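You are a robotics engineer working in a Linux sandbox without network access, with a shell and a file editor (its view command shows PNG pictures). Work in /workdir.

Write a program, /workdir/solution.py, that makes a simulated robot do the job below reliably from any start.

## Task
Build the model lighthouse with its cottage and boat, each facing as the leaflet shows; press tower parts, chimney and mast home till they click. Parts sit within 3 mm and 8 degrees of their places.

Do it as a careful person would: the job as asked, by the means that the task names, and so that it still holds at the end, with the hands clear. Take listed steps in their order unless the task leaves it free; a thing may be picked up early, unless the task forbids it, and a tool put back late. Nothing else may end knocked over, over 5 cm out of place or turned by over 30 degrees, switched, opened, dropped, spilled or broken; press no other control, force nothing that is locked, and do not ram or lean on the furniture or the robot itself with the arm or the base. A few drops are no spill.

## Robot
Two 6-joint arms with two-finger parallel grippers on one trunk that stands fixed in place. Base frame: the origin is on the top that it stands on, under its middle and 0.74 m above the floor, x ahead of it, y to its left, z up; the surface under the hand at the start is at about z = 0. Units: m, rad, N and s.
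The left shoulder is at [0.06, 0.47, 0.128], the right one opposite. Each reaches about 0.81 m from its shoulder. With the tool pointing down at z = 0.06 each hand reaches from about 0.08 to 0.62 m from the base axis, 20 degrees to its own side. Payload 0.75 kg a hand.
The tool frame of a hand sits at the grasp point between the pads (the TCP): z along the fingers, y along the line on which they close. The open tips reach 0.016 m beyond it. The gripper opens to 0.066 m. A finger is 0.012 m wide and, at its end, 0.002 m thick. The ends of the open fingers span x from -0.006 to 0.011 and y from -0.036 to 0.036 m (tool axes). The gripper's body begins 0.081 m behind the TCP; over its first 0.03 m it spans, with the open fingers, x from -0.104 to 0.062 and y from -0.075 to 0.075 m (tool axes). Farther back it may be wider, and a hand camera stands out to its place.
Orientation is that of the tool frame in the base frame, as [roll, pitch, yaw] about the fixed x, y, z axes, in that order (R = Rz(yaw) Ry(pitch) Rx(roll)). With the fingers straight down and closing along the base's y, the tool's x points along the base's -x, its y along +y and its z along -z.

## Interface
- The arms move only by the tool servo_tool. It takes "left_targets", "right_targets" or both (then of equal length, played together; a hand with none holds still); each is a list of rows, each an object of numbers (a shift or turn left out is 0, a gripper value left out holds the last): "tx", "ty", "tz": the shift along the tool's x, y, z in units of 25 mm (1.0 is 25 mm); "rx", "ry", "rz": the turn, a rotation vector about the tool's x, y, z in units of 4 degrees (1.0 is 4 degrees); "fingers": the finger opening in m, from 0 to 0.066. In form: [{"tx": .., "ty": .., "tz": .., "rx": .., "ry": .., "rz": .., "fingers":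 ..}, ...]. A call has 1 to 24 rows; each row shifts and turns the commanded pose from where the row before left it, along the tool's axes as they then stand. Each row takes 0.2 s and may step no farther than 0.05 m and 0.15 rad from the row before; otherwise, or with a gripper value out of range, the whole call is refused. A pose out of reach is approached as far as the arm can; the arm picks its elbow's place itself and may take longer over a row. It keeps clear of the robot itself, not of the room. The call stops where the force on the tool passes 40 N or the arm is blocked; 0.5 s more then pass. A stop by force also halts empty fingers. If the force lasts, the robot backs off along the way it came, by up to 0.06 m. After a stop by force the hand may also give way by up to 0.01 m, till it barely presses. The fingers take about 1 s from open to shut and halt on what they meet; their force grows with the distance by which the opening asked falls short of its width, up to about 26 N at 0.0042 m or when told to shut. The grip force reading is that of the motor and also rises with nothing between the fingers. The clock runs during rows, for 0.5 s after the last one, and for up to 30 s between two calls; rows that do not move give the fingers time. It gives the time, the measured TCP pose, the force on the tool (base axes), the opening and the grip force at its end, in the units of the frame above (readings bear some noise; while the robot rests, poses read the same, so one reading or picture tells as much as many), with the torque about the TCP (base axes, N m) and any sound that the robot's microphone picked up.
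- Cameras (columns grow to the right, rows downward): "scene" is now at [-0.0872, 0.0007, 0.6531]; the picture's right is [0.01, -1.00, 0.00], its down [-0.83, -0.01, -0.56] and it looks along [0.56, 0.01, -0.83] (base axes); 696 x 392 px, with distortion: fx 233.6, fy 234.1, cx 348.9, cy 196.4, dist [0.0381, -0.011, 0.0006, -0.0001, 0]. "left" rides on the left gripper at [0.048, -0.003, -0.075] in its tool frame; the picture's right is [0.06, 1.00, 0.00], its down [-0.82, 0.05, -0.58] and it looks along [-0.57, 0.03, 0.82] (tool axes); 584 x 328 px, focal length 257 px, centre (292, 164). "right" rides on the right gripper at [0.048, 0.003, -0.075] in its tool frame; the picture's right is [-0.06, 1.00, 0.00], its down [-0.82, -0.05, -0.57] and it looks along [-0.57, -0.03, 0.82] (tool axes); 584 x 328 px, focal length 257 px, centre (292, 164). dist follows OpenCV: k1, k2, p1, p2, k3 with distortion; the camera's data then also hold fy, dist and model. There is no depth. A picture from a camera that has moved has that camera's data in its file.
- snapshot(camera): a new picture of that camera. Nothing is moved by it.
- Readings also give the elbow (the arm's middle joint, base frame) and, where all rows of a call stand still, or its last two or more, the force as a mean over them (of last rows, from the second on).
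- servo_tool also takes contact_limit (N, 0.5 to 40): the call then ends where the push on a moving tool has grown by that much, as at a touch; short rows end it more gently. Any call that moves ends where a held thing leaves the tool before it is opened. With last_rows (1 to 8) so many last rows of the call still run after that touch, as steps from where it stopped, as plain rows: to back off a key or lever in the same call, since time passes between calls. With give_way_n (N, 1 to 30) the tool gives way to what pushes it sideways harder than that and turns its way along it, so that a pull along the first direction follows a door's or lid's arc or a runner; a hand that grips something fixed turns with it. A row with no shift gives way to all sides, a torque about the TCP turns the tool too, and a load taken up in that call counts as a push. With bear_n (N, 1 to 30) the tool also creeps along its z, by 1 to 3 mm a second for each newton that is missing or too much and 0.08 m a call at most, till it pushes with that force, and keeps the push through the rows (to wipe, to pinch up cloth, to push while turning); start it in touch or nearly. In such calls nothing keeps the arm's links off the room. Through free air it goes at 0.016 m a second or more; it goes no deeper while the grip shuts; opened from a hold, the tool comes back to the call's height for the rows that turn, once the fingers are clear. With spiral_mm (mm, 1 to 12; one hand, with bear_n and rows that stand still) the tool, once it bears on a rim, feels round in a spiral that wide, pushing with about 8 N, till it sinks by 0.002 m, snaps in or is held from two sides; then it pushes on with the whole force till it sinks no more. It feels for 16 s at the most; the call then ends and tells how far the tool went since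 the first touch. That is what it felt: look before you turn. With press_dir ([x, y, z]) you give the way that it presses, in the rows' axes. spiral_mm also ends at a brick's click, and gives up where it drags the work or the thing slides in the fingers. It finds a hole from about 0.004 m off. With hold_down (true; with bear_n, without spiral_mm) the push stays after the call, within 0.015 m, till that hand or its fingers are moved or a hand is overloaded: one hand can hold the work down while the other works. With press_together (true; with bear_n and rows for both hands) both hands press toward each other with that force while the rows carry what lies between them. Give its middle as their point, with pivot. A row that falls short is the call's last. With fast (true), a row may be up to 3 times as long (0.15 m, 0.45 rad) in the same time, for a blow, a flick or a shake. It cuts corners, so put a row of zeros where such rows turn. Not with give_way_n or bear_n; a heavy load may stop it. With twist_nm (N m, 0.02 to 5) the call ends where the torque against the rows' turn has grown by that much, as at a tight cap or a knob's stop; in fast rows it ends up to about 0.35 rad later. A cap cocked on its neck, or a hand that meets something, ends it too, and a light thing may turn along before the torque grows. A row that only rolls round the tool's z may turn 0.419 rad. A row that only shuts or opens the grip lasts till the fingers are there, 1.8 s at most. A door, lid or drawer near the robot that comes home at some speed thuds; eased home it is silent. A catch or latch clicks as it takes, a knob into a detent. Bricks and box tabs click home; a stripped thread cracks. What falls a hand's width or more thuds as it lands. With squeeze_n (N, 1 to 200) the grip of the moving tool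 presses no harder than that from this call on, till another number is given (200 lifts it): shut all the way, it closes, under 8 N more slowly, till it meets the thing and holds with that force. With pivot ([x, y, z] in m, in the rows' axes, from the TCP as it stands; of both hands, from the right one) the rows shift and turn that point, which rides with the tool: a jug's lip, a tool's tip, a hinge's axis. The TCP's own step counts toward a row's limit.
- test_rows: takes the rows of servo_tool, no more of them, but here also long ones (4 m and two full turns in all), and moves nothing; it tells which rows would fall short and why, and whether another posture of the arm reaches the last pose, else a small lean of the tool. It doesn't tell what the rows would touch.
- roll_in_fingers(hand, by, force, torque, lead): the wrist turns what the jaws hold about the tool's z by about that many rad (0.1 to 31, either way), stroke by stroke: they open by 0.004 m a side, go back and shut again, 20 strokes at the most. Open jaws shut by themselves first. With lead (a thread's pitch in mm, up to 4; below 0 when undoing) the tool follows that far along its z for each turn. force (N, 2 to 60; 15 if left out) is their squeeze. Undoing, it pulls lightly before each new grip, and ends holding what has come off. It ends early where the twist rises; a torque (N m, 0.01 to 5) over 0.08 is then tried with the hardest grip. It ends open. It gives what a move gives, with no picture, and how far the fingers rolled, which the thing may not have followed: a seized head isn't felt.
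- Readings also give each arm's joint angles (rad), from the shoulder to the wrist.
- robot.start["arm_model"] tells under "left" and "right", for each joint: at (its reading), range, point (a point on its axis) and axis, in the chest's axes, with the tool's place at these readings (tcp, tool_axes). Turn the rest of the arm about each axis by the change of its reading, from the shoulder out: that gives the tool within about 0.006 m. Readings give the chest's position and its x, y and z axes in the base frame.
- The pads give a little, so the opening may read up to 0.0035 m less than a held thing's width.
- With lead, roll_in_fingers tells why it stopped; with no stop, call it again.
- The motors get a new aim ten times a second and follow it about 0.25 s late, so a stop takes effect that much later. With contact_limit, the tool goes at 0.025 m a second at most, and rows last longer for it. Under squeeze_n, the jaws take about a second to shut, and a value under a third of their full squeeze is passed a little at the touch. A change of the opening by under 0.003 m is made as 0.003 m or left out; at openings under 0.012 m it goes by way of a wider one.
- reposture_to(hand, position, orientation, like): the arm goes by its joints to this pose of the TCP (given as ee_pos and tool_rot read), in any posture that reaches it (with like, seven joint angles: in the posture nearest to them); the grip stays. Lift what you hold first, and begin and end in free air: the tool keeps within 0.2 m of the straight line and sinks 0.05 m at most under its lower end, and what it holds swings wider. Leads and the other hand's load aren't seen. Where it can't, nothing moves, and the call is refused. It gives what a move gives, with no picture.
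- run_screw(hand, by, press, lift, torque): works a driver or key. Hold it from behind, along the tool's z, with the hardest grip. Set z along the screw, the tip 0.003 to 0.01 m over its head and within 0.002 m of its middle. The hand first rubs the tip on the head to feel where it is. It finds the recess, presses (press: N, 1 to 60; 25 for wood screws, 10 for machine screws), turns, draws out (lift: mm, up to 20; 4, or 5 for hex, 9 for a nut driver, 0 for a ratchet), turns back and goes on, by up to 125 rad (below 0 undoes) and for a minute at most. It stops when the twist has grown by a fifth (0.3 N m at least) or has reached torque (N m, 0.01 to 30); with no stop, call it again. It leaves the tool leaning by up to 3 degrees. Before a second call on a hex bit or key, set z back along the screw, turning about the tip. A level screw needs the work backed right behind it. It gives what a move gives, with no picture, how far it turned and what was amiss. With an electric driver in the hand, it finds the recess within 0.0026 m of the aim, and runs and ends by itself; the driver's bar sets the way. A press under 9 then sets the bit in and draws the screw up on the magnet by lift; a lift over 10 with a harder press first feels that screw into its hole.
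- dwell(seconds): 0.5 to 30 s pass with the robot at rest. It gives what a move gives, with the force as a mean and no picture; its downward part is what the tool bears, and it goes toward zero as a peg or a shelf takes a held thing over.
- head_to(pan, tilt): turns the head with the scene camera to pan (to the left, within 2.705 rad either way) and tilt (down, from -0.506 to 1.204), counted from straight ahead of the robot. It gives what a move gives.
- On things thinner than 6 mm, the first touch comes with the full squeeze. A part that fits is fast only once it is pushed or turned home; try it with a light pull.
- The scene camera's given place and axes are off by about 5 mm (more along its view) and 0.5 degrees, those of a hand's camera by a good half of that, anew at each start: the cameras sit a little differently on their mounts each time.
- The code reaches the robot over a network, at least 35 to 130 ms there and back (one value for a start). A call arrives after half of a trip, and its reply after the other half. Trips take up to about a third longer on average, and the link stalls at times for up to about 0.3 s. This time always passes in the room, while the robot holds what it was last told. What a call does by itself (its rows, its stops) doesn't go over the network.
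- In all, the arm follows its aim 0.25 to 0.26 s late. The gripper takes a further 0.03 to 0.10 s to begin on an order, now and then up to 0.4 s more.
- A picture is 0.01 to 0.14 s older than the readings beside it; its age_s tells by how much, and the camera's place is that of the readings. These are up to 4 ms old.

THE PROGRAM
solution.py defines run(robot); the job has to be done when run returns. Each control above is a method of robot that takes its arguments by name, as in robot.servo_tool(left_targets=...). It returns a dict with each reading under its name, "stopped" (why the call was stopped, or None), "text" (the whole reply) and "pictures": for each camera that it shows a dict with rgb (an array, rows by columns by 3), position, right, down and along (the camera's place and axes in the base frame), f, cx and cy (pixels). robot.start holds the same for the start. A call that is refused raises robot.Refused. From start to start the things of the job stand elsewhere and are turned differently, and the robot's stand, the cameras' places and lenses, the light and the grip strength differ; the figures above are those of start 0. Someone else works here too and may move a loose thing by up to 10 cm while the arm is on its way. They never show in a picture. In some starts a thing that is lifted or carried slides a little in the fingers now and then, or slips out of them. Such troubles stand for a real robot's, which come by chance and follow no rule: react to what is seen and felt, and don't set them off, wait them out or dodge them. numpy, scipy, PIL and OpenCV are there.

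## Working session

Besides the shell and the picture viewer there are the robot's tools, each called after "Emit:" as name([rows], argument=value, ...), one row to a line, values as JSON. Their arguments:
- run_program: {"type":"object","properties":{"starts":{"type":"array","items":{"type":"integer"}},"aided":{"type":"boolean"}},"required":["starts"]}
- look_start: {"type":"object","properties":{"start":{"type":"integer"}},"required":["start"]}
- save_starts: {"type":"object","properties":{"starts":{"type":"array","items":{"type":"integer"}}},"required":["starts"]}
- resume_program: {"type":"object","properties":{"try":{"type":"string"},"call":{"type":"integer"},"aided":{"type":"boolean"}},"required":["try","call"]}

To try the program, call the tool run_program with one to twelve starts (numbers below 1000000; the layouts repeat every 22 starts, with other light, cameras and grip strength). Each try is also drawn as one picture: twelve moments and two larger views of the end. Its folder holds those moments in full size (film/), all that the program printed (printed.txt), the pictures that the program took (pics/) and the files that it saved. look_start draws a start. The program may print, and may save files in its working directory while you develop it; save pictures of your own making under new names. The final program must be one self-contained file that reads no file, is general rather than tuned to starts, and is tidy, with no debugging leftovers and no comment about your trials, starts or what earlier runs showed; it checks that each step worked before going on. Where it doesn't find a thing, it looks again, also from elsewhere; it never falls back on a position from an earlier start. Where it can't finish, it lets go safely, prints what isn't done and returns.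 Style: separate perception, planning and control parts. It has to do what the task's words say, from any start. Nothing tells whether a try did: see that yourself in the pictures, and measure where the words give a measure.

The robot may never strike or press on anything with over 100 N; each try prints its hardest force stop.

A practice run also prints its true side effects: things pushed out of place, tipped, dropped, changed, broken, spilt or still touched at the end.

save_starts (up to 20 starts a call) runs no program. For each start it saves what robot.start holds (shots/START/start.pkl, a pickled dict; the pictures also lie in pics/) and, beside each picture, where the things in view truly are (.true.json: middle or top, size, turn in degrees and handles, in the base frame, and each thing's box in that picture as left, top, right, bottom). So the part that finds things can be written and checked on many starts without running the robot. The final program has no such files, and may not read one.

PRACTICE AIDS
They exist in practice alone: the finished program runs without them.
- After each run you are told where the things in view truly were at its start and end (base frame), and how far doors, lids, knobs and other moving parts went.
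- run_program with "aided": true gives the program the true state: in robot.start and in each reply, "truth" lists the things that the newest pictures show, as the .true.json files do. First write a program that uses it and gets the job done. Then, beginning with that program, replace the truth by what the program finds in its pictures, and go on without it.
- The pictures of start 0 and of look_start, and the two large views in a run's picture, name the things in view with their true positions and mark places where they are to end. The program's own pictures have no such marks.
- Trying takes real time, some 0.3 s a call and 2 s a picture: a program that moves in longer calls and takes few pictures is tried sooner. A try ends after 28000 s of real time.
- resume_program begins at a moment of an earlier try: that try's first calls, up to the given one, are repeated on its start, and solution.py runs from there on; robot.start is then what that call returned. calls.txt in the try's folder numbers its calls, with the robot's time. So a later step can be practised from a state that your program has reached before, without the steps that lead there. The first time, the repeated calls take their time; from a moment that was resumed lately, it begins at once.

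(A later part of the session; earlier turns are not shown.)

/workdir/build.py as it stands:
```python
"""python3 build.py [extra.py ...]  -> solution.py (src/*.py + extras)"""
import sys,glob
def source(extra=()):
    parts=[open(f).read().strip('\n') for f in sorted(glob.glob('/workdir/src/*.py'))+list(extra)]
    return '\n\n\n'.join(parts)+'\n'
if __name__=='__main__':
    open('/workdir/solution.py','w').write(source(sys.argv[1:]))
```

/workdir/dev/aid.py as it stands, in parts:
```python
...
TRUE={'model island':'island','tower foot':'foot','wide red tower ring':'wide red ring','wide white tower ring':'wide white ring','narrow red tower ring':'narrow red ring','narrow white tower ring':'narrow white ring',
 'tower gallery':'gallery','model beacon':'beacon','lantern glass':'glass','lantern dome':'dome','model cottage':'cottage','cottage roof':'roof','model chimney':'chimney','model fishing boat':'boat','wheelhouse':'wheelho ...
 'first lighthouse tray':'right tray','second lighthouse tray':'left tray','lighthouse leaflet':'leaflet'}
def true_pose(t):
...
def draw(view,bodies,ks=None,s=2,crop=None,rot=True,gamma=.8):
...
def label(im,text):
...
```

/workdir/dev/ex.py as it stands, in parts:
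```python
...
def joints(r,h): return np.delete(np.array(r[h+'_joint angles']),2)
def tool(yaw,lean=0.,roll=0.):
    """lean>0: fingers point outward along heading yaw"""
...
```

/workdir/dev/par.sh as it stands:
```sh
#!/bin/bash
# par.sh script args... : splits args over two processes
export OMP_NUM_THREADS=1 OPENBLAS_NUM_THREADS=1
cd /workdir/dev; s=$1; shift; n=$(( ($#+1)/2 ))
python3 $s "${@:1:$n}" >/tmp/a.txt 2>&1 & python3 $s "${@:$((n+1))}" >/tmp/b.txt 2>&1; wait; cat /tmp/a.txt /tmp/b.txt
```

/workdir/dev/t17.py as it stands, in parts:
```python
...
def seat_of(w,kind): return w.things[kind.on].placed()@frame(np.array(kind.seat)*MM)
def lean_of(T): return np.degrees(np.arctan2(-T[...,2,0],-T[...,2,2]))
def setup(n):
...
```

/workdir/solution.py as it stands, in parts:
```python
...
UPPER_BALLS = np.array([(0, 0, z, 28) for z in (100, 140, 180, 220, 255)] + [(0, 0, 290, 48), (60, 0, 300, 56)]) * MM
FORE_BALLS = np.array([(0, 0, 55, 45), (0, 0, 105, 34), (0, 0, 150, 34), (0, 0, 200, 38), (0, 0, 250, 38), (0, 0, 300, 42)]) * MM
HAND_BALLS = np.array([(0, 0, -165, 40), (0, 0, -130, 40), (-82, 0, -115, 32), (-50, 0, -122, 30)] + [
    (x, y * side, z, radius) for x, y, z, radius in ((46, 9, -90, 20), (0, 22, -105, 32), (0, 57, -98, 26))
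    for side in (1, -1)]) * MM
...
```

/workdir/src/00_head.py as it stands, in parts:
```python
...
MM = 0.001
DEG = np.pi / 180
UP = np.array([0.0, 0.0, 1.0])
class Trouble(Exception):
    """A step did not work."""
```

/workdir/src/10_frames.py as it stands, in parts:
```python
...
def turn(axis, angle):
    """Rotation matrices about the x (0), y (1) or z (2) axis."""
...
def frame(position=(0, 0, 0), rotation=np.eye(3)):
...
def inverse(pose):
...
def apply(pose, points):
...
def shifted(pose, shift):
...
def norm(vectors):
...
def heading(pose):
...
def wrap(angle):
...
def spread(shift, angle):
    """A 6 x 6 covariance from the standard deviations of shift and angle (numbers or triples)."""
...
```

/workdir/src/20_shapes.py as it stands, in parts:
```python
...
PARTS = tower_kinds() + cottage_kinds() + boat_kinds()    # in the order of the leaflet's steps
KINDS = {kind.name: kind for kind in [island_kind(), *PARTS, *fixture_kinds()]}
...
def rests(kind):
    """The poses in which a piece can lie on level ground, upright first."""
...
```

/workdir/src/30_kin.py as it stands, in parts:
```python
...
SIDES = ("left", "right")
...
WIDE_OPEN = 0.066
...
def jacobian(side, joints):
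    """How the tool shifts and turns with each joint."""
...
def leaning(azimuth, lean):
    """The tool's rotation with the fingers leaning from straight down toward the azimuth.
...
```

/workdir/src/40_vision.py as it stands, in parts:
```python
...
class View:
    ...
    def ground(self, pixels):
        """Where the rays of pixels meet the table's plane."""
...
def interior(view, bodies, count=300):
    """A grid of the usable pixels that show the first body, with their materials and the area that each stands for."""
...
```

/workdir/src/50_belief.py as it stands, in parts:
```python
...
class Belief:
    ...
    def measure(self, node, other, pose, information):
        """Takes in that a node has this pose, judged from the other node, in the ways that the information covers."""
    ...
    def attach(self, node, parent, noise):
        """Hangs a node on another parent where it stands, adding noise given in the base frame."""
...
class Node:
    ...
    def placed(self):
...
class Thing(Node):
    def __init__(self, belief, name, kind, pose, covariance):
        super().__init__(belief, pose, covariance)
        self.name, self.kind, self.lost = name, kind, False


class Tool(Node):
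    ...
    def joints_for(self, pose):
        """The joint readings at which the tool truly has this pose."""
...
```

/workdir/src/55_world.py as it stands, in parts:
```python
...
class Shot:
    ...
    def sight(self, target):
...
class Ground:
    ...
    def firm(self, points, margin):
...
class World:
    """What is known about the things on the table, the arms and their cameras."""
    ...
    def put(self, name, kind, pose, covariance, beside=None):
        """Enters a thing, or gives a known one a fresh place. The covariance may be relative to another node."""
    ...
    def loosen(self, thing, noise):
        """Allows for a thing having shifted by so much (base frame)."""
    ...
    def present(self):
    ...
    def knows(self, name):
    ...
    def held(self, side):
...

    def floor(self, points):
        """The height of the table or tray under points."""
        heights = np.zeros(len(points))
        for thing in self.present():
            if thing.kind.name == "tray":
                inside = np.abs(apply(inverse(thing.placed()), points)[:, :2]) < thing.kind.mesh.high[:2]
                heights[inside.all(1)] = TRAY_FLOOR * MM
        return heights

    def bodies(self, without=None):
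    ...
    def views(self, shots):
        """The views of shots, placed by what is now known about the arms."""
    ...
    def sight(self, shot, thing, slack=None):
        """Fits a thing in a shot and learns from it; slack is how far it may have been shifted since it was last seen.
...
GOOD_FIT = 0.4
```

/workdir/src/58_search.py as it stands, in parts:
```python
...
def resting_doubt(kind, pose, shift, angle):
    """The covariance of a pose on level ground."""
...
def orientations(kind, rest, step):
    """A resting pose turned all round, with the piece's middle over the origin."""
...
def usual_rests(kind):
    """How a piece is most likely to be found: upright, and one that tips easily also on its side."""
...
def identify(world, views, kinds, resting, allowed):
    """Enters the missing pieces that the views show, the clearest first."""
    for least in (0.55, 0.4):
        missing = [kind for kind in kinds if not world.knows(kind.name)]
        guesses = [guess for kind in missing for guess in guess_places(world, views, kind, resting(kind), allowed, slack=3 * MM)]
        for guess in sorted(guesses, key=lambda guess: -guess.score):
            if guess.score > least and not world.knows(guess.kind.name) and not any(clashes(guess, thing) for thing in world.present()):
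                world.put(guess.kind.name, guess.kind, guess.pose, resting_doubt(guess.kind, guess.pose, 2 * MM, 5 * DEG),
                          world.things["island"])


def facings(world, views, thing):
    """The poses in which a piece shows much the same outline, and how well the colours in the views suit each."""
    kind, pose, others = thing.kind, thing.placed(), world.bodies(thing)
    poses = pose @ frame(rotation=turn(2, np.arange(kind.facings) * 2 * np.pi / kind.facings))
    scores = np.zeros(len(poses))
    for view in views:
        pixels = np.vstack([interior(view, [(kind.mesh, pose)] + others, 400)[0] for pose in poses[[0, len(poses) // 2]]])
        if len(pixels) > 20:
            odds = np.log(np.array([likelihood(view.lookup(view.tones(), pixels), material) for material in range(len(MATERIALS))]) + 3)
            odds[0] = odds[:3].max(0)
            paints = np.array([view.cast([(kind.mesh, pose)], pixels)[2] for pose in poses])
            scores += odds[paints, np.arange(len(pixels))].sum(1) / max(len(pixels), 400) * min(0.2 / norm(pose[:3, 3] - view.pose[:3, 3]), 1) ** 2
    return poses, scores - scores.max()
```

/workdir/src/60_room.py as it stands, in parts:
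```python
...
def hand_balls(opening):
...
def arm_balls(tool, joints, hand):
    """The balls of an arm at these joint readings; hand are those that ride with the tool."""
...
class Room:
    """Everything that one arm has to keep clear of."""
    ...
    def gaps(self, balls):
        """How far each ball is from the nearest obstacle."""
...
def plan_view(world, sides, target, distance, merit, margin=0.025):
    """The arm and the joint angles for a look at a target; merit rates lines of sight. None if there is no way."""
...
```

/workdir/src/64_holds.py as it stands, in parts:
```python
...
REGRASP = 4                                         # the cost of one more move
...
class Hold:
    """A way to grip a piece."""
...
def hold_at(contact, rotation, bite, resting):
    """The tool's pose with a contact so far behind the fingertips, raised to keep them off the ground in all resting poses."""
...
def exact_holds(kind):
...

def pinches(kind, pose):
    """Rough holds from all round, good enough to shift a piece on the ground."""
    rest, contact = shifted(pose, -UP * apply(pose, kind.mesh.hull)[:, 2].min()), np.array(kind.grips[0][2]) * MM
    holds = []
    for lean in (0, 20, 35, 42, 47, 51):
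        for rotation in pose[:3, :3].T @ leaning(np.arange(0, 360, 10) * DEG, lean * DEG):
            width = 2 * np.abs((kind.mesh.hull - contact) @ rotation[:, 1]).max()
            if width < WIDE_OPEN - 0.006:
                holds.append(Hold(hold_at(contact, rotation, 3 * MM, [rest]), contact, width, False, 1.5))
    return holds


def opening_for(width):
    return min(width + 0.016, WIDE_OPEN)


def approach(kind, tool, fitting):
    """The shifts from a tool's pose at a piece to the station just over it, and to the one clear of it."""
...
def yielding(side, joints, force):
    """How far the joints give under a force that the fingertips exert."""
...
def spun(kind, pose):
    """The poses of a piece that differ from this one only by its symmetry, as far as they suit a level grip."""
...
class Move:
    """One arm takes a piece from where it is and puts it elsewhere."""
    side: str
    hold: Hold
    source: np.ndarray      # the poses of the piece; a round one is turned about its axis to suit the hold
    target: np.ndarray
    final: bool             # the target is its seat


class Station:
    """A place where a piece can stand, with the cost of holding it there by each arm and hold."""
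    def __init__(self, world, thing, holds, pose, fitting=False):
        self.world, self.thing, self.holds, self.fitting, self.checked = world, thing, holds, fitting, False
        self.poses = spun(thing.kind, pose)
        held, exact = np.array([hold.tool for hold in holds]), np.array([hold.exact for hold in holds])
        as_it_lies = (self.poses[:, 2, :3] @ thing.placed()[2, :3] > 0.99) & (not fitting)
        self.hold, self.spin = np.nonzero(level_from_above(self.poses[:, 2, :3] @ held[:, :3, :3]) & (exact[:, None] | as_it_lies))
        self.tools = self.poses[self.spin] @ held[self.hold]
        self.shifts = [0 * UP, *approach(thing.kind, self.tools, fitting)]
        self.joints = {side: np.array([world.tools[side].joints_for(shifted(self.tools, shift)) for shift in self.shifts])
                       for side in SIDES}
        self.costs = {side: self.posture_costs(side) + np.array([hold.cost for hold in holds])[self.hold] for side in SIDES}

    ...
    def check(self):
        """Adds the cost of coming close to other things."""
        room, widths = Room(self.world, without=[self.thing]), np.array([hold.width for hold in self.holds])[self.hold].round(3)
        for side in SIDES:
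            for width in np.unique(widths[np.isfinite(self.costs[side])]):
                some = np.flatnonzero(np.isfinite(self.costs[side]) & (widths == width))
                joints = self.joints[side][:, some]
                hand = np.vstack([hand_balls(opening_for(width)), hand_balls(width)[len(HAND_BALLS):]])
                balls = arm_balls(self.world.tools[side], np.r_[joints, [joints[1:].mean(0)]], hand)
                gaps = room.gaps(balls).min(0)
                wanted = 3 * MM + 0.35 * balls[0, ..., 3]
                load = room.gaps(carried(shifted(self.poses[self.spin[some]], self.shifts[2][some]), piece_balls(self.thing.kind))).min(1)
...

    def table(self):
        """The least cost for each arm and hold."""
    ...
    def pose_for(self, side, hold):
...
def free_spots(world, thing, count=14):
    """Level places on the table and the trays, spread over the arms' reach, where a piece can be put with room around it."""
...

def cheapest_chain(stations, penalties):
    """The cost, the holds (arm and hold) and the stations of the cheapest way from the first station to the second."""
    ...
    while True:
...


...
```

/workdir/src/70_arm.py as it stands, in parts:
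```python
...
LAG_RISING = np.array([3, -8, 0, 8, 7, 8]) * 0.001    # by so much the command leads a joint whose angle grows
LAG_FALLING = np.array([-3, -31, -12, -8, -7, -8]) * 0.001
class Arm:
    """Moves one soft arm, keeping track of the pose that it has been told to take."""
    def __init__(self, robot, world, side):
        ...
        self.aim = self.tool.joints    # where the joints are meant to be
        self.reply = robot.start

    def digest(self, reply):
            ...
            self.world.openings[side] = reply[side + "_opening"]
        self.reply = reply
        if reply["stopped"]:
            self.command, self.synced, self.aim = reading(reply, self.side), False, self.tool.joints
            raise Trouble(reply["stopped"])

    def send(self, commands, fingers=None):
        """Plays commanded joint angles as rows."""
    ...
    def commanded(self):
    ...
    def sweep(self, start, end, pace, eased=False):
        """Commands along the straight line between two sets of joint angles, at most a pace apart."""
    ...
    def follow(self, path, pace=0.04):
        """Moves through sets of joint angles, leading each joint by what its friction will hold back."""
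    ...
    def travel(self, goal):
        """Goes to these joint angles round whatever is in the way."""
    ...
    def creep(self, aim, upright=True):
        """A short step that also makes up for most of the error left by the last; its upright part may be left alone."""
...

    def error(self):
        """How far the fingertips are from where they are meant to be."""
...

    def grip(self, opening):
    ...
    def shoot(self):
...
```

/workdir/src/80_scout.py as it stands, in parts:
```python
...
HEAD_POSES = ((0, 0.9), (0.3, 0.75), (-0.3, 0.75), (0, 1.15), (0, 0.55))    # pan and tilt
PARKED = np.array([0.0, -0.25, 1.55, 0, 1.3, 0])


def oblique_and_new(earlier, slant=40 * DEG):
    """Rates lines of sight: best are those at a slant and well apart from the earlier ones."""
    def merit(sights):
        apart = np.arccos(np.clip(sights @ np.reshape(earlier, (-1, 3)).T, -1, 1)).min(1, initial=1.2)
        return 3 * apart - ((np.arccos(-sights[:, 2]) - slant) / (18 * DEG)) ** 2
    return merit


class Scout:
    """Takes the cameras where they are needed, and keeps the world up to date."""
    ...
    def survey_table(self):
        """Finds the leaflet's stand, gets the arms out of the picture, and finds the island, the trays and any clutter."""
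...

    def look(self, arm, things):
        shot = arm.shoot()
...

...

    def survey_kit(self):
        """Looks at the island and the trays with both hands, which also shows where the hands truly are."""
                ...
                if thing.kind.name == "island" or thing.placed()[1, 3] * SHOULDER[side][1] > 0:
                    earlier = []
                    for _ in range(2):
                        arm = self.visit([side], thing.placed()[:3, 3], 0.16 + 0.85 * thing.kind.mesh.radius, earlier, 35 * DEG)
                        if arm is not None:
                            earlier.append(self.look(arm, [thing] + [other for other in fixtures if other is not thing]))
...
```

```bash
cd /workdir && python3 - <<'E'
def sub(path,old,new):
    s=open(path).read(); assert s.count(old)==1,(path,old,s.count(old)); open(path,'w').write(s.replace(old,new))
s=open('src/64_holds.py').read(); a=s.index('def pinches'); b=s.index('def opening_for')
s=s[:a]+'''def pinches(kind, pose):
    """Rough holds from all round, in the middle and at the near end, good enough to shift a piece on the ground."""
    pose, middle = spun(kind, pose)[0], np.array(kind.grips[0][2]) * MM
    rest, hull = shifted(pose, -UP * apply(pose, kind.mesh.hull)[:, 2].min()), kind.mesh.hull - middle
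    holds = []
    for azimuth in np.arange(0, 360, 10) * DEG:
        ahead, across = turn(2, azimuth).T[:2] @ pose[:3, :3]
        width, near = 2 * np.abs(hull @ across).max(), (hull @ ahead).min() + 0.015
        for shift in [0] * (width < WIDE_OPEN - 0.006) + [near] * (near < -0.005 and width < 0.05):
            contact = middle + shift * ahead
            holds += [Hold(hold_at(contact, rotation, 3 * MM, [rest]), contact, width, False, 1.5 - 60 * shift)
                      for rotation in pose[:3, :3].T @ leaning(azimuth, np.array([0, 20, 35, 42, 47, 50, 53, 56]) * DEG)]
    return holds


'''+s[b:]
s=s.replace("[0] * (width < WIDE_OPEN - 0.006) + [near] * (near < -0.005 and width < 0.05)","([0, near] if near < -0.005 else [0]) if width < WIDE_OPEN - 0.006 else []")
open('src/64_holds.py','w').write(s)
sub('src/64_holds.py','self.poses[:, 2, :3] @ thing.placed()[2, :3] > 0.99','self.poses[:, 2, :3] @ spun(thing.kind, thing.placed())[0, 2, :3] > 0.99')
E
cat > dev/t25.py <<'E'
from t17 import *
for a in sys.argv[1:]:
    n,name,wh=a.split(':'); w,T=setup(int(n))
    for k in PARTS:
        seat=seat_of(w,k)
        if k.name==name: break
        w.put(k.name,k,seat,spread(MM,DEG))
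    th=w.things[name]; H=exact_holds(k)+pinches(k,th.placed()); st=Station(w,th,H,seat,True) if wh=='s' else Station(w,th,H,th.placed())
    R=[]
    for side in SIDES:
        for i in np.flatnonzero(np.isfinite(st.costs[side])):
            h=H[st.hold[i]]; hand=np.vstack([hand_balls(opening_for(h.width)),hand_balls(h.width)[len(HAND_BALLS):]]); B=arm_balls(w.tools[side],st.joints[side][:,i],hand)
            g=Room(w,without=[th]).gaps(B); j=np.unravel_index(g.argmin(),g.shape)
            who=[t.name for t in w.present() if t is not th and Room(w,without=[u for u in w.present() if u is not t]).gaps(B[j][None])[0]<g.min()+1e-6]
            R.append((g.min()/MM,side,round(lean_of(st.tools[i])),round(np.degrees(heading(st.tools[i]))+180),'stage %d'%j[0],(np.vstack([UPPER_BALLS,FORE_BALLS,hand])[j[1]]/MM).round().tolist(),who if len(who)<3 else 'ground','cost %.1f e%.2f'%(st.costs[side][i],st.joints[side][0,i,2])))
    print(a)
    for r in sorted(R,reverse=True)[:3]: print('   %.1f'%r[0],*r[1:])
E
dev/par.sh t25.py 20:mast:s 15:wheelhouse:s 4:chimney:f 21:chimney:f 17:chimney:f 19:chimney:f 0:chimney:f 16:cottage:f
```

```text
20:mast:s
   -0.8 right -35 202 stage 0 [-4.0, -12.0, -12.0, 6.0] ['wheelhouse'] cost 6.4 e0.65
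   -0.8 right 35 32 stage 0 [8.0, 12.0, -12.0, 6.0] ['wheelhouse'] cost 2.1 e0.66
   -0.8 right 35 22 stage 0 [8.0, 12.0, -12.0, 6.0] ['wheelhouse'] cost 3.3 e0.58
15:wheelhouse:s
   -3.0 left 45 315 stage 0 [10.0, -35.0, -65.0, 16.0] ['chimney'] cost 5.2 e0.57
   -3.7 left 50 315 stage 0 [10.0, -35.0, -65.0, 16.0] ['roof'] cost 4.1 e0.76
   -11.5 right 55 360 stage 0 [10.0, -32.0, -65.0, 16.0] ['roof'] cost 3.1 e0.59
4:chimney:f
   -10.2 left 56 330 stage 0 [0.0, 57.0, -98.0, 26.0] ['mast'] cost 4.2 e0.69
21:chimney:f
   3.3 left 53 330 stage 0 [8.0, -20.0, 15.0, 1.0] ground cost 3.4 e0.70
   3.3 left 53 320 stage 0 [8.0, -20.0, 15.0, 1.0] ground cost 3.4 e0.70
   3.3 left 56 310 stage 0 [8.0, -19.0, 15.0, 1.0] ground cost 3.3 e0.70
17:chimney:f
   3.3 left 50 330 stage 0 [8.0, 20.0, 15.0, 1.0] ground cost 3.0 e0.69
   3.3 left 53 340 stage 0 [8.0, 19.0, 15.0, 1.0] ground cost 3.0 e0.69
   3.3 left 53 330 stage 0 [8.0, 20.0, 15.0, 1.0] ground cost 3.3 e0.78
19:chimney:f
   3.3 left 47 320 stage 0 [8.0, -19.0, 15.0, 1.0] ground cost 3.3 e0.60
   3.3 left 47 340 stage 0 [8.0, -19.0, 15.0, 1.0] ground cost 3.3 e0.60
   3.3 left 47 330 stage 0 [8.0, 18.0, 15.0, 1.0] ground cost 2.9 e0.65
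0:chimney:f
   3.3 left 47 320 stage 0 [8.0, 17.0, 15.0, 1.0] ground cost 2.3 e0.77
   3.3 left 47 310 stage 0 [8.0, 15.0, 15.0, 1.0] ground cost 2.8 e0.68
   3.3 left 47 330 stage 0 [8.0, -18.0, 15.0, 1.0] ground cost 2.4 e0.80
16:cottage:f
   8.8 left 56 340 stage 0 [0.0, 57.0, -98.0, 26.0] ['mast'] cost 4.2 e0.71
   0.6 left 53 320 stage 0 [0.0, 57.0, -98.0, 26.0] ['mast'] cost 4.2 e0.64
   -2.7 left 53 330 stage 0 [0.0, 57.0, -98.0, 26.0] ['mast'] cost 4.2 e0.69
```

```bash
cd /workdir && python3 - <<'E'
def sub(path,old,new):
    s=open(path).read(); assert s.count(old)==1,(path,old,s.count(old)); open(path,'w').write(s.replace(old,new))
s=open('src/64_holds.py').read(); a=s.index('def cheapest_chain')
s=s[:a]+'''def spare_stations(world, thing, holds, resting, suitable=lambda spot: True):
    return [Station(world, thing, holds, shifted(pose, spot)) for spot in filter(suitable, free_spots(world, thing))
            for rest in resting for pose in orientations(thing.kind, rest, 30)]


def nearest_rest(kind, pose):
    """The resting pose that has the same side down as this pose."""
    return max(rests(kind), key=lambda rest: -abs(rest[2, 2] - pose[2, 2]) if kind.round else rest[2, :3] @ pose[2, :3])


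def first_move(source, ways, goals, penalties=0):
    """The cost and the first move of the cheapest chain from the source, maybe by way of other stations, to one of the goals."""
    stations = [source, *ways, *goals]
    tables = np.array([station.table() for station in stations]) + penalties
    while True:
        to_go = np.where(np.arange(len(stations)) > len(ways), 0, np.inf)
        for _ in range(4):
            to_go = np.minimum(to_go, REGRASP + (tables + (tables + to_go[:, None]).min(0)).min(1))
        if np.isinf(to_go[0]):
            return np.inf, None
        holds, chain, onward = [], [0], (tables + to_go[:, None]).min(0)
        while to_go[chain[-1]]:
            holds.append((tables[chain[-1]] + onward).argmin())
            chain.append((tables[:, holds[-1]] + to_go).argmin())
        unchecked = [index for index in chain if not stations[index].checked]
        if not unchecked:
            side, hold = divmod(holds[0], len(source.holds))
            side, target = SIDES[side], stations[chain[1]]
            return to_go[0], Move(source.thing, side, source.holds[hold], source.pose_for(side, hold),
                                  target.pose_for(side, hold), target.fitting)
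        for index in unchecked:
            stations[index].check()
            tables[index] = stations[index].table() + penalties


def shunned(holds, failed):
    """Extra costs for the holds that are like those of moves that have failed."""
    axes = np.array([hold.tool[:3, 2] for hold in holds])
    costs = np.zeros((len(SIDES), len(holds)))
    for move in failed:
        costs[SIDES.index(move.side)] += 1.5 * (axes @ move.hold.tool[:3, 2] > 0.99)
    return costs.ravel()


def move_to_seat(world, thing, failed):
    """The next move that brings a piece toward its seat: straight there, or to another place if no one hold does well."""
    kind, pose, seat = thing.kind, thing.placed(), world.seat(thing.kind)
    holds = exact_holds(kind)
    cost, move = first_move(Station(world, thing, holds, pose), [], [Station(world, thing, holds, seat, True)], shunned(holds, failed))
    if cost < 2 * REGRASP + 3:
        return move
    holds, upright = holds + pinches(kind, pose), rests(kind)[0]
    ways = spare_stations(world, thing, holds, [upright] if pose[2, 2] > 0.9 else [upright, nearest_rest(kind, pose)])
    return first_move(Station(world, thing, holds, pose), ways, [Station(world, thing, holds, seat, True)], shunned(holds, failed))[1]


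def move_aside(world, thing, place):
    """A move that takes a piece well away from a place."""
    holds = exact_holds(thing.kind)
    goals = spare_stations(world, thing, holds, [nearest_rest(thing.kind, thing.placed())], lambda spot: norm(spot - place) > 0.24)
    return first_move(Station(world, thing, holds, thing.placed()), [], goals)[1]


def plan_move(world, thing, failed=()):
    """The next move for a piece; if it can't be reached, one that takes a loose piece out of the way."""
    move, place = move_to_seat(world, thing, failed), thing.placed()[:3, 3]
    for other in world.near(place, 0.22):
        if move is None and other is not thing and other.kind.on and other.parent is None:
            other.lost = True
            helps = move_to_seat(world, thing, failed) is not None
            other.lost = False
            move = move_aside(world, other, place) if helps else None
    if move is None:
        raise Trouble(f"no arm can bring the {thing.name} to its place")
    return move


def plan_put_down(world, side, thing, hold):
    """A move that sets a piece down just as the fingers now have it."""
    holds = [Hold(inverse(thing.pose), hold.contact, hold.width, True, 0)]
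    for resting in (rests(thing.kind)[:1], rests(thing.kind)[1:]):
        stations = spare_stations(world, thing, holds, resting)
        for station in stations:
            station.check()
        best = min(stations, key=lambda station: station.costs[side].min(initial=np.inf), default=None)
        if best and np.isfinite(best.costs[side].min(initial=np.inf)):
            return Move(thing, side, holds[0], thing.placed(), best.pose_for(side, 0), False)
    raise Trouble(f"there is no place to put the {thing.name} down")
'''
open('src/64_holds.py','w').write(s)
sub('src/64_holds.py','''    side: str
    hold: Hold''','''    thing: Thing
    side: str
    hold: Hold''')
sub('src/64_holds.py','''def opening_for(width):
    return min(width + 0.016, WIDE_OPEN)''','''def opening_for(width, fitting=False):
    return min(width + (0.009 if fitting else 0.016), WIDE_OPEN)''')
sub('src/64_holds.py','hand_balls(opening_for(width))','hand_balls(opening_for(width, self.fitting))')
sub('src/55_world.py','''    def floor(self''','''    def near(self, place, reach):
        """The things within reach of a place, nearest first."""
        distances = {thing: norm(apply(thing.placed(), thing.kind.mesh.middle) - place) - thing.kind.mesh.radius for thing in self.present()}
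        return sorted((thing for thing in distances if distances[thing] < reach), key=distances.get)

    def seat(self, kind):
        """Where a piece belongs."""
        return self.things[kind.on].placed() @ frame(np.array(kind.seat) * MM)

    def floor(self''')
E
cat > dev/t16.py <<'E'
from t17 import *
def chain(w,k,seat):
    th=w.things[k.name]; out=''
    for i in range(6):
        m=plan_move(w,th); out+='*'*(m.thing is not th)+(m.side[0].upper() if m.hold.exact else m.side[0])+"'"*(m.hold.exact and m.hold.cost>0)
        if i==0: q=w.tools[m.side].joints_for(m.source@m.hold.tool); out='(%d e%.2f)'%(lean_of(m.source@m.hold.tool),q[2])*bool(q[2]<.7)+out
        if m.final: return out,m
        w.put(m.thing.name,m.thing.kind,m.target,spread(MM,DEG))
    raise Trouble
for n in map(int,sys.argv[1:]):
    w,T=setup(n); out=[]
    for k in PARTS:
        seat=seat_of(w,k)
        if k.name in T and (os.environ.get('ALL') or PARTS.index(k)>8):
            t=time.time()
            try:
                c,m=chain(w,k,seat); q=w.tools[m.side].joints_for(m.target@m.hold.tool)
                out.append('%s %s%d'%(k.name[:4]+k.name[-8:-5]*(' ' in k.name),c,round(lean_of(m.target@m.hold.tool)))+' e%.2f'%q[2]*bool(q[2]<.7)+' r%.1f'%q[3]*bool(abs(q[3])>1)+' %.0fs'%(time.time()-t)*(time.time()-t>9))
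            except Trouble as e: out.append(k.name+' FAIL')
        w.belief.attach(w.put(k.name,k,seat,spread(MM,DEG)),w.things[k.on],spread(0,0))
    print(n,' | '.join(out),flush=True)
E
dev/par.sh t16.py $(seq 0 21)
```

```text
0 cott L30 | roof L30 | chim L-40 | boat L45 | whee L50 | mast L25
1 cott L25 | roof L25 | chim LL45 | boat L25 | whee L30 | mast L25
2 cott L30 e0.70 | roof L35 | chim L50 | boat L60 e0.68 r1.1 | whee L'35 | mast L30
3 cott L20 | roof L30 | chim L45 | boat L'30 | whee L50 e0.66 | mast L30
4 cott LR25 | roof lR25 | chimney FAIL | boat LR25 10s | whee L'30 | mast L30
5 cott L30 | roof L30 | chim L55 r1.2 | boat LL45 11s | whee L45 | mast L25
6 cott L20 | roof L20 | chim LL45 | boat L35 | whee L35 | mast L20
7 cott L25 | roof L25 | chim lL45 | boat L25 | whee L30 | mast L20
8 cott LR20 | roof L45 | chim LL45 | boat L-10 | whee L20 | mast L30
9 cott L35 | roof L-30 | chim lL45 | boat LR'40 | whee LR'35 | mast LR30 e0.59 12s
10 cott LL30 | roof LL30 | chim lL45 | boat L'35 | whee L50 | mast L30
11 cott L25 | roof L35 | chim LL45 | boat L45 e0.65 | whee L50 e0.65 | mast L30
12 cott L30 | roof L30 | chim LR45 | boat LL45 | whee L45 | mast L25
13 cott LR45 | roof LR45 | chim lR50 | boat LR'25 9s | whee LR25 | mast LR25
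14 cott L35 | roof L30 | chim LR45 | boat LL40 | whee L45 | mast L25
15 cott LR35 | roof L55 e0.61 | chim lL45 | boat L'45 | wheelhouse FAIL | mast L45
16 cott lR20 | roof L30 | chim LL45 | boat LL40 11s | whee L40 | mast L30
17 cott LR25 | roof L55 e0.64 | chim (50 e0.69)lR45 | boat L'35 | whee L45 | mast L30
18 cott L25 | roof L40 | chim L45 | boat L0 | whee L20 | mast L20
19 cott L30 | roof L30 | chim (47 e0.65)lL45 | boat LL'30 | whee L'35 | mast L30
20 cott L35 | roof L35 | chim LL45 | boat LR'40 | whee LR'35 | mast LR55 e0.65 25s
21 cott LL25 | roof L25 | chim lR45 | boat L30 | whee L35 | mast L25
```

```bash
cd /workdir && python3 - <<'E'
def sub(path,old,new):
    s=open(path).read(); assert s.count(old)==1,(path,old,s.count(old)); open(path,'w').write(s.replace(old,new))
sub('src/70_arm.py','''        self.reply = robot.start
''','''        self.reply, self.clicks = robot.start, 0
''')
sub('src/70_arm.py','''        self.reply = reply
''','''        self.reply = reply
        self.clicks += reply.get("heard", "").count("snap")
''')
sub('src/70_arm.py','''    def error(self):''','''    def command_to(self, command):
        self.send(self.sweep(self.commanded(), command, 0.005))

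    def relax(self):
        """Stops pushing, and stays where it is."""
        self.aim = self.tool.joints
        self.command_to(self.aim + (LAG_RISING + LAG_FALLING) / 2)

    def force(self):
        return norm(np.array(self.reply[self.side + "_contact_force"]))

    def error(self):''')
sub('src/58_search.py','''        pixels = np.vstack([interior(view, [(kind.mesh, pose)] + others, 400)[0] for pose in poses[[0, len(poses) // 2]]])
''','''        grids = [interior(view, [(kind.mesh, pose)] + others, 500) for pose in poses[[0, len(poses) // 2]]]
        pixels = np.vstack([grid[0] for grid in grids])
''')
sub('src/58_search.py','''.sum(1) / max(len(pixels), 400) * min(0.2 / norm(pose[:3, 3] - view.pose[:3, 3]), 1) ** 2
''','''.sum(1) * grids[0][2] / 2
''')
s=open('src/80_scout.py').read()
a=s.index('    def look(self'); b=s.index('    def survey_kit')
s=s[:a]+'''    def look(self, arm, things, shifted=()):
        """Takes a picture and fits things in it, in this order; shifted tells how far some may have been shifted."""
        shot = arm.shoot()
        for thing in dict.fromkeys(things):
            self.world.sight(shot, thing, dict(shifted).get(thing))
        return shot

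    def visit(self, sides, target, distance, merit):
        """Takes a hand's camera to a view of a target; gives the arm, or None."""
        plan = plan_view(self.world, [side for side in sides if not self.world.held(side)], target, distance, merit)
        if plan is None:
            return None
        arm = self.call(plan[0])
        if self.world.openings[arm.side] < WIDE_OPEN - 0.004:
            arm.grip(WIDE_OPEN)
        arm.travel(plan[1])
        return arm

'''+s[b:]
s=s.replace('''def oblique_and_new(earlier, slant=40 * DEG):
    """Rates lines of sight: best are those at a slant and well apart from the earlier ones."""
    def merit(sights):
        apart = np.arccos(np.clip(sights @ np.reshape(earlier, (-1, 3)).T, -1, 1)).min(1, initial=1.2)
        return 3 * apart - ((np.arccos(-sights[:, 2]) - slant) / (18 * DEG)) ** 2
''','''def oblique_and_new(target, shots, slant=35 * DEG, fronts=np.zeros((1, 3))):
    """Rates lines of sight: best are those at a slant, well apart from the earlier shots' and against the fronts."""
    earlier = np.reshape([shot.sight(target) for shot in shots], (-1, 3))

    def merit(sights):
        apart = np.arccos(np.clip(sights @ earlier.T, -1, 1)).min(1, initial=1.2)
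        return 3 * apart - ((np.arccos(-sights[:, 2]) - slant) / (18 * DEG)) ** 2 + 9 * np.maximum(-sights @ fronts.T, 0).mean(1)
''')
s=s.replace('''                    earlier = []
                    for _ in range(2):
                        arm = self.visit([side], thing.placed()[:3, 3], 0.16 + 0.85 * thing.kind.mesh.radius, earlier, 35 * DEG)
''','''                    target, earlier = thing.placed()[:3, 3], []
                    for _ in range(2):
                        arm = self.visit([side], target, 0.16 + 0.85 * thing.kind.mesh.radius, oblique_and_new(target, earlier))
''')
s+='''
    def landmarks(self, place, but=None):
        """The known things around a place by which a camera can tell where it is, the island first."""
        things = [thing for thing in self.world.near(place, 0.13) if thing is not but and thing.kind.name != "leaflet"]
        return [self.world.things["island"]] + things[:7]

    def on_table(self, places):
        return self.world.ground.firm(places, 0)

    def take_stock(self):
        """Finds all parts; those that aren't clear from afar get a closer look."""
        scores = identify(self.world, self.world.views(self.survey_kit()), PARTS, usual_rests, self.on_table)
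        for thing, score in scores.items():
            if score < 0.55 or thing.placed()[2, 2] < 0.9:
                self.examine(thing, usual_rests(thing.kind))
        self.search(usual_rests)

    def examine(self, thing, resting):
        """Looks at a loose piece from close by till it is clear how it lies and faces. Gives whether it is there."""
        world, kind, shots, fronts = self.world, thing.kind, [], np.zeros((1, 3))
        place = apply(thing.placed(), kind.mesh.middle)
        for _ in range(5):
            arm = self.visit(SIDES, place, 0.15, oblique_and_new(place, shots, 40 * DEG, fronts))
            if arm is None:
                break
            shots.append(self.look(arm, self.landmarks(place, thing)))
            if len(shots) <= 2:
                thing.lost = True
                if not identify(world, world.views(shots), [kind], lambda _: resting, lambda places: norm((places - place)[:, :2]) < 0.03):
                    continue
            elif thing.lost:
                break
            clear = len(shots) > 1 or thing.placed()[2, 2] > 0.9
            if kind.facings > 1 and thing.placed()[2, 2] > 0.9:
                poses, scores = facings(world, world.views(shots), thing)
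                likely = poses[scores > -FACING_EVIDENCE]
                thing.pose, fronts = poses[scores.argmax()], -likely[:, :3, 1]
                clear = (likely[:, :3, 0] @ thing.pose[:3, 0]).min() > np.cos(12 * DEG)
            if (world.sight(shots[-1], thing) or 0) > GOOD_FIT and clear:
                break
        thing.examined = not thing.lost
        return thing.examined

    def search(self, resting, around=None):
        """Looks for the missing parts: around a place first, if one is given, and then all over the table."""
        world, shots = self.world, []
        targets = [(around, 0.26)] * 3 * (around is not None) + [(np.array([x, y, 0]), 0.3) for x, y in SEARCH_PLACES]
        for target, distance in targets:
            missing = [kind for kind in PARTS if not world.knows(kind.name)]
            if not missing:
                return
            arm = self.visit(SIDES, target, distance, oblique_and_new(target, shots[-2:], 25 * DEG))
            if arm is not None:
                shots.append(self.look(arm, self.landmarks(target)))
                for thing in identify(world, world.views(shots[-2:]), missing, resting, self.on_table):
                    self.examine(thing, resting(thing.kind))
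'''
s=s.replace('''PARKED = np''','''SEARCH_PLACES = ((0.62, 0.25), (0.65, 0.05), (0.42, 0.3), (0.38, 0.05), (0.42, -0.3), (0.62, -0.3), (0.65, -0.1),
                 (0.5, 0.5), (0.25, 0.2), (0.25, -0.2), (0.5, -0.5))
FACING_EVIDENCE = 150    # in pixels times log odds
PARKED = np''')
open('src/80_scout.py','w').write(s)
sub('src/58_search.py','''    """Enters the missing pieces that the views show, the clearest first."""
''','''    """Enters the missing pieces that the views show, the clearest first. Gives them with their scores."""
    scores = {}
''')
sub('src/58_search.py','''                world.put(guess.kind.name, guess.kind, guess.pose, resting_doubt(guess.kind, guess.pose, 2 * MM, 5 * DEG),
                          world.things["island"])
''','''                doubt = resting_doubt(guess.kind, guess.pose, 2 * MM, 5 * DEG)
                scores[world.put(guess.kind.name, guess.kind, guess.pose, doubt, world.things["island"])] = guess.score
    return scores
''')
sub('src/50_belief.py','self.name, self.kind, self.lost = name, kind, False','self.name, self.kind, self.lost, self.examined = name, kind, False, False')
E
cat > src/85_hands.py <<'E'
# ======================================================================================
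# Control: picking, fitting and pressing
# ======================================================================================

SLIPPED = spread(3 * MM, 7 * DEG)    # so far a piece may have slid in the fingers
WAIST_SLANT = np.array([0.0012, 0, 0, 0, 0, 0])    # with each step down the waist turns a little, so that it doesn't stick


class Missing(Trouble):
    """A thing isn't where it was."""

    def __init__(self, thing):
        super().__init__(f"the {thing.name} isn't where it was")
        self.thing = thing


class Handler:
    """Carries out one move."""

    def __init__(self, scout, move):
        self.scout, self.world, self.move = scout, scout.world, move
        self.arm, self.thing, self.hold = scout.call(move.side), move.thing, move.hold

    def joints(self, tool, shift=0):
        joints = self.arm.tool.joints_for(shifted(tool, shift))
        if not np.isfinite(joints).all():
            raise Trouble(f"the {self.arm.side} arm can't reach so far")
        return joints

    def check_grip(self):
        opening, least = self.world.openings[self.arm.side], self.hold.width - 0.004 if self.hold.exact else 0.005
        if not max(least, 0.0015) < opening < self.hold.width + 0.003:
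            raise Trouble(f"the fingers don't hold the {self.thing.name} properly")

    def watch_resting(self):
        """Looks at the piece where it stands, making sure that it is still there."""
        thing = self.thing
        shot = self.scout.look(self.arm, self.scout.landmarks(thing.placed()[:3, 3], thing) + [thing],
                               {thing: resting_doubt(thing.kind, thing.placed(), 4 * MM, 8 * DEG)})
        if shot.qualities.get(thing.name, 1) < 0.3:
            raise Missing(thing)

    def watch_held(self):
        self.check_grip()
        self.world.loosen(self.thing, spread(0.15 * MM, 0.25 * DEG))
        return self.scout.look(self.arm, [self.thing], {self.thing: SLIPPED})

    def pick(self):
        arm, thing, world = self.arm, self.thing, self.world
        thing.pose = self.move.source

        def grasp():
            return thing.placed() @ self.hold.tool

        over, clear = approach(thing.kind, grasp(), False)
        arm.grip(opening_for(self.hold.width))
        arm.travel(self.joints(grasp(), clear))
        self.watch_resting()
        for shift in ((clear + over) / 2, over):
            arm.follow([self.joints(grasp(), shift)], 0.012)
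            self.watch_resting()
        for height in (15, 10, 6, 3):
            arm.creep(self.joints(grasp(), UP * height * MM))
        self.watch_resting()
        for _ in range(5):
            arm.creep(self.joints(grasp()))
            if norm(arm.error()) < 1.2 * MM:
                break
        if norm(arm.error()) > 4 * MM:
            raise Trouble(f"the fingers don't get down to the {thing.name}")
        arm.grip(0)
        self.check_grip()
        self.take_hold()
        for shift in (over / 2, over, clear):
            arm.follow([self.joints(self.taken_at, shift)], 0.012)
        self.watch_held()

    def take_hold(self):
        """Enters that the piece has been drawn between the pads and now rides with the tool."""
        world, thing, tool = self.world, self.thing, self.arm.tool
        self.taken_at = tool.placed()
        across, pose = self.taken_at[:3, 1], thing.placed()
        noise = spread(0.5 * MM, (1.5 if self.hold.exact else 15) * DEG)
        noise[:3, :3] += np.outer(across, across) * (2 * MM) ** 2
        world.belief.attach(thing, tool, noise)
        if self.hold.exact:
            row = np.r_[across, np.cross(pose[:3, :3] @ self.hold.contact, across)]
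            middle = shifted(pose, across * ((self.taken_at[:3, 3] - apply(pose, self.hold.contact)) @ across))
            world.belief.measure(thing, tool, middle, np.outer(row, row) / (0.3 * MM) ** 2)

    def let_go(self, resting_on, fitting):
        """Opens the fingers and draws back, leaving the piece on something."""
        arm = self.arm
        arm.relax()
        self.world.belief.attach(self.thing, resting_on, spread(0.5 * MM, 1 * DEG))
        opening = opening_for(self.hold.width, fitting)
        arm.grip(opening)
        start = arm.tool.placed()
        over, clear = approach(self.thing.kind, start, fitting)
        for share in (0.15, 0.4, 0.7, 1):
            arm.creep(self.joints(start, over * share))
        arm.follow([self.joints(start, clear)], 0.012)

    def lower(self, tool, height):
        """Lowers the tool from a height over a pose until what it holds stands on something."""
        while height > -0.008:
            height -= 2.5 * MM
            self.arm.creep(self.joints(tool(), UP * height), upright=False)
            if self.arm.error()[2] > 3.5 * MM:
                return

    def set_down(self):
        """Puts the piece on the table or a tray."""
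        arm, thing, target = self.arm, self.thing, self.move.target

        def tool():
            pose = target @ (inverse(thing.pose) if self.hold.exact else self.hold.tool)
            return shifted(pose, UP * (self.world.floor(target[None, :3, 3])[0] - apply(pose @ thing.pose, thing.kind.mesh.hull)[:, 2].min()))

        over, clear = approach(thing.kind, tool(), False)
        arm.travel(self.joints(tool(), clear))
        self.scout.look(arm, self.scout.landmarks(target[:3, 3], thing))
        self.watch_held()
        arm.follow([self.joints(tool(), over)], 0.012)
        for height in (14, 9, 5):
            arm.creep(self.joints(tool(), UP * height * MM))
        self.lower(tool, 5 * MM)
        self.let_go(None, False)
        thing.examined = False

    def watch_fit(self):
        """Looks at the held piece and at what it goes onto."""
        world, thing = self.world, self.thing
        island, below, support = world.things["island"], [], world.things[thing.kind.on]
        while support is not island:
            below.append(support)
            support = support.parent
        self.check_grip()
        world.loosen(thing, spread(0.15 * MM, 0.25 * DEG))
        others = [other for other in world.near(thing.placed()[:3, 3], 0.1) if other.parent not in (None, self.arm.tool)]
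        shot = self.scout.look(self.arm, [thing, island, *below[:3], *others[:3]],
                               {thing: SLIPPED, island: resting_doubt(island.kind, island.placed(), 3 * MM, 1.5 * DEG)})
        if shot.qualities.get("island", 1) < 0.25:
            raise Missing(island)

    def fit(self):
        """Puts the piece onto its peg, presses it home and lets go."""
        arm, thing, world, kind = self.arm, self.thing, self.world, self.thing.kind
        support = world.things[kind.on]
        seat = inverse(world.seat(kind)) @ self.move.target

        def tool():
            return world.seat(kind) @ seat @ inverse(thing.pose)

        over, clear = approach(kind, tool(), True)
        arm.travel(self.joints(tool(), clear))
        self.watch_fit()
        for attempt in range(6):
            arm.follow([self.joints(tool(), over + 4 * MM * UP)], 0.012)
            self.watch_fit()
            lip = (kind.rise + 2) * MM
            for step in (4, 3, 2, 1, 0):
                arm.creep(self.joints(tool(), UP * (lip + 3 * MM * step)) - step * WAIST_SLANT)
                if step == 1:
                    self.watch_fit()
            if norm(arm.error()[:2]) > (0.7 + 0.2 * attempt) * MM:
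                continue
            clicks = arm.clicks
            self.lower(tool, lip)
            if (thing.placed() - world.seat(kind))[2, 3] < 0.55 * kind.depth * MM:
                break
            arm.relax()
        else:
            arm.follow([self.joints(tool(), clear)], 0.012)
            raise Trouble(f"the {thing.name} doesn't go onto its peg")
        home = self.press(lambda: arm.clicks > clicks) if kind.clicks else True
        self.let_go(support, True)
        return home

    def press(self, done):
        """Pushes straight down, harder step by step, until done."""
        arm, side = self.arm, self.arm.side
        rest = arm.tool.joints
        sinking = np.linalg.solve(jacobian(side, rest), np.r_[-UP, 0, 0, 0])
        base = rest + np.where(sinking > 0, LAG_RISING, LAG_FALLING) + sinking * MM
        for force in range(6, 40, 3):
            if done():
                return True
            if arm.force() > 36:
                break
            arm.command_to(base + yielding(side, rest, -force * UP))
        return done()
E
cat > src/90_job.py <<'E'
# ======================================================================================
# Control: the job
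# ======================================================================================

class Job:
    def __init__(self, robot):
        self.world = World(robot.start)
        self.arms = {side: Arm(robot, self.world, side) for side in SIDES}
        self.scout, self.done = Scout(robot, self.world, self.arms), []

    def work(self):
        self.scout.survey_table()
        self.scout.take_stock()
        for kind in PARTS:
            self.install(kind)
            self.done.append(kind)

    def install(self, kind):
        world, failed = self.world, []
        for _ in range(8):
            thing = world.things[kind.name]
            if not thing.examined and (kind.facings > 1 or thing.placed()[2, 2] < 0.9):
                self.scout.examine(thing, usual_rests(kind))
            move = plan_move(world, thing, failed)
            handler = Handler(self.scout, move)
            try:
                handler.pick()
                if not move.final:
                    handler.set_down()
                    continue
                handler.fit()
                self.settle(thing, handler.arm, move)
                return
            except Missing as missing:
                print(missing)
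                missing.thing.lost = True
                self.scout.search(usual_rests, missing.thing.placed()[:3, 3])
        raise Trouble(f"the {kind.name} isn't in its place")

    def settle(self, thing, arm, move):
        world, support = self.world, self.world.things[thing.kind.on]
        seat = world.seat(thing.kind) @ frame(rotation=turn(2, heading(move.target) - heading(world.seat(thing.kind))) if thing.kind.round or thing.kind.fold > 1 else np.eye(3))
        world.put(thing.name, thing.kind, seat, spread(0.01 * MM, 0.01 * DEG), support)
        world.belief.attach(thing, support, spread((0.3 * MM, 0.3 * MM, 0.3 * MM), (0.15 * DEG, 0.15 * DEG, 0.1 * DEG if thing.kind.round else 1.5 * DEG)))
        self.scout.look(arm, [world.things["island"], support, thing])


def run(robot):
    Job(robot).work()
E
cat > dev/x5.py <<'E'
exec(open('/workdir/dev/x_trace.py').read())
E
cat > dev/x_trace.py <<'E'
# tracing wrapper round the real program: log.txt (details), short prints, overlay pictures v###.jpg
exec(open('/workdir/dev/aid.py').read())
import pickle,time,traceback,os
LOG=open('log.txt','w',buffering=1)
def log(*a): print(*a,file=LOG)
class Spy:
    def __init__(s,robot):
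        s.robot,s.start,s.Refused,s.truth,s.n,s.log=robot,robot.start,robot.Refused,{},0,[]; s.see(robot.start)
    def see(s,r):
        for t in r.get('truth') or []:
            if t['name'] in TRUE: s.truth[TRUE[t['name']]]=dict(t,n=s.n)
    def __getattr__(s,name):
        def call(**kw):
            try: r=getattr(s.robot,name)(**kw)
            except s.Refused as e: log('REFUSED',s.n,name,e); s.log.append((name,kw,None)); raise
            s.n+=1; s.see(r); s.log.append((name,kw,{k:v for k,v in r.items() if k!='text'} if KEEP else None))
            if r.get('stopped') or r.get('heard'): log('  !!',s.n,(r.get('stopped') or '')[:150],r.get('heard',''))
            return r
        return call
KEEP=True; SPY=None
def short(n): return n if ' ' not in n else ''.join(x[0] for x in n.split())
def wrap_method(cls,name,before=None,after=None):
    f=getattr(cls,name)
    def g(self,*a,**k):
        if before: before(self,*a,**k)
        r=f(self,*a,**k)
        if after: after(self,r,*a,**k)
        return r
    setattr(cls,name,g)
def true_rel(w,name):
    """error of the estimate, judged from the island"""
    T=SPY.truth
    if name not in T or T[name]['n']!=SPY.n or 'island' not in T: return ''
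    k=KINDS[name]; P=inverse(w.things['island'].placed())@w.things[name].placed(); Q=inverse(true_pose(T['island']))
    e=apply(P,k.mesh.middle)-apply(Q,T[name]['centre'])
    return ' err[%s]'%' '.join('%.1f'%v for v in true_pose(T['island'])[:3,:3]@e/MM)+(' yaw %.0f'%np.degrees(wrap(heading(P)-heading(Q)-T[name]['yaw']*DEG)))*(not k.round)+' tilt %d/%.0f'%(T[name]['tilt'],np.degrees(np.arccos(min(1,P[2,2]))))
FOCUS=[None]
def after_look(s,shot,arm,things,shifted=()):
    w=s.world; f=FOCUS[0]
    log('  look',SPY.n,arm.side[0],' '.join('%s %.2f'%(short(k)[:5],v) for k,v in shot.qualities.items()),true_rel(w,f.name) if f is not None and not f.lost else '')
    B=w.bodies(); cv2.imwrite('v%04d.jpg'%SPY.n,label(draw(shot.view,B,[i for i,t in enumerate(w.present()) if t.name in shot.qualities],s=1.5),'%d %s'%(SPY.n,f.name if f else '')),[1,88])
wrap_method(Scout,'look',after=after_look)
def state(arm,tag):
    r=arm.reply; s=arm.side; f=FOCUS[0]; w=arm.world; x=''
    if f is not None and f.parent is arm.tool and w.knows(f.kind.on):
        S=w.seat(f.kind); P=f.placed(); d=(P-S)[:3,3]/MM
        if norm(d)<60: x=' rel[%.1f %.1f %.1f] tilt %.1f'%(*d,np.degrees(np.arccos(min(1,P[:3,2]@S[:3,2]))))
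    log('   ',SPY.n,tag,'e[%.1f %.1f %.1f]'%tuple(arm.error()/MM),'lag',' '.join('%d'%v for v in (arm.commanded()-arm.tool.joints)*1e3),'F %.0f %.0f %.0f'%tuple(r[s+'_contact_force']),'op %.1f'%(r[s+'_opening']/MM),x)
wrap_method(Arm,'creep',after=lambda a,r,*x,**k:state(a,'creep' if k.get('upright',True) else 'lower'))
wrap_method(Arm,'command_to',after=lambda a,r,*x:state(a,'cmd'))
wrap_method(Arm,'grip',after=lambda a,r,*x:state(a,'grip'))
wrap_method(Arm,'travel',after=lambda a,r,*x:state(a,'travel'))
def begin(tag):
    def f(h,*a):
        FOCUS[0]=h.thing; m=h.move; T=(m.source if tag=='pick' else m.target)@m.hold.tool
        log('==',SPY.n,tag,h.thing.name,m.side,'exact' if m.hold.exact else 'pinch','w%.0f'%(m.hold.width/MM),'lean %.0f'%np.degrees(np.arctan2(-T[2,0],-T[2,2])),'at',T[:3,3].round(3),'q',h.arm.tool.joints_for(T).round(2))
    return f
for nm in('pick','fit','set_down'): wrap_method(Handler,nm,before=begin(nm))
wrap_method(Handler,'press',after=lambda h,r,*a:log('  pressed',r))
def ex(s,t,*a): FOCUS[0]=t; log('==',SPY.n,'examine',t.name)
wrap_method(Scout,'examine',before=ex,after=lambda s,r,t,*a:log('  examined',r,true_rel(s.world,t.name) if r else ''))
wrap_method(Scout,'search',before=lambda s,*a:log('==',SPY.n,'search',[k.name for k in PARTS if not s.world.knows(k.name)]))
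_identify=identify
def identify(*a):
    r=_identify(*a); log('  identified',' '.join('%s %.2f'%(short(t.name),v) for t,v in r.items())); return r
_facings=facings
def facings(*a):
    P,sc=_facings(*a); far=np.abs(wrap((np.arange(len(sc))-sc.argmax())*2*np.pi/len(sc)))>.22; log('  facings best',sc.argmax(),'margin %.0f'%-sc[far].max()); return P,sc
_init=Trouble.__init__
def init(self,*a): _init(self,*a); log('TROUBLE',SPY.n,str(self)[:200])
Trouble.__init__=init
_run=run
def run(robot):
    global SPY
    SPY=Spy(robot); t=time.time()
    try: _run(SPY)
    except Exception: log(traceback.format_exc()); print(traceback.format_exc()[-300:])
    finally:
        print('calls',SPY.n,'real %.0f'%(time.time()-t))
        if KEEP: pickle.dump((SPY.start,SPY.log),open('log.pkl','wb'))
E
python3 build.py dev/x5.py && python3 -c "import solution" && df -h /workdir | tail -1; rm -f log.txt
```

```text
/dev/vda        252G  2.3G   79G   3% /
```

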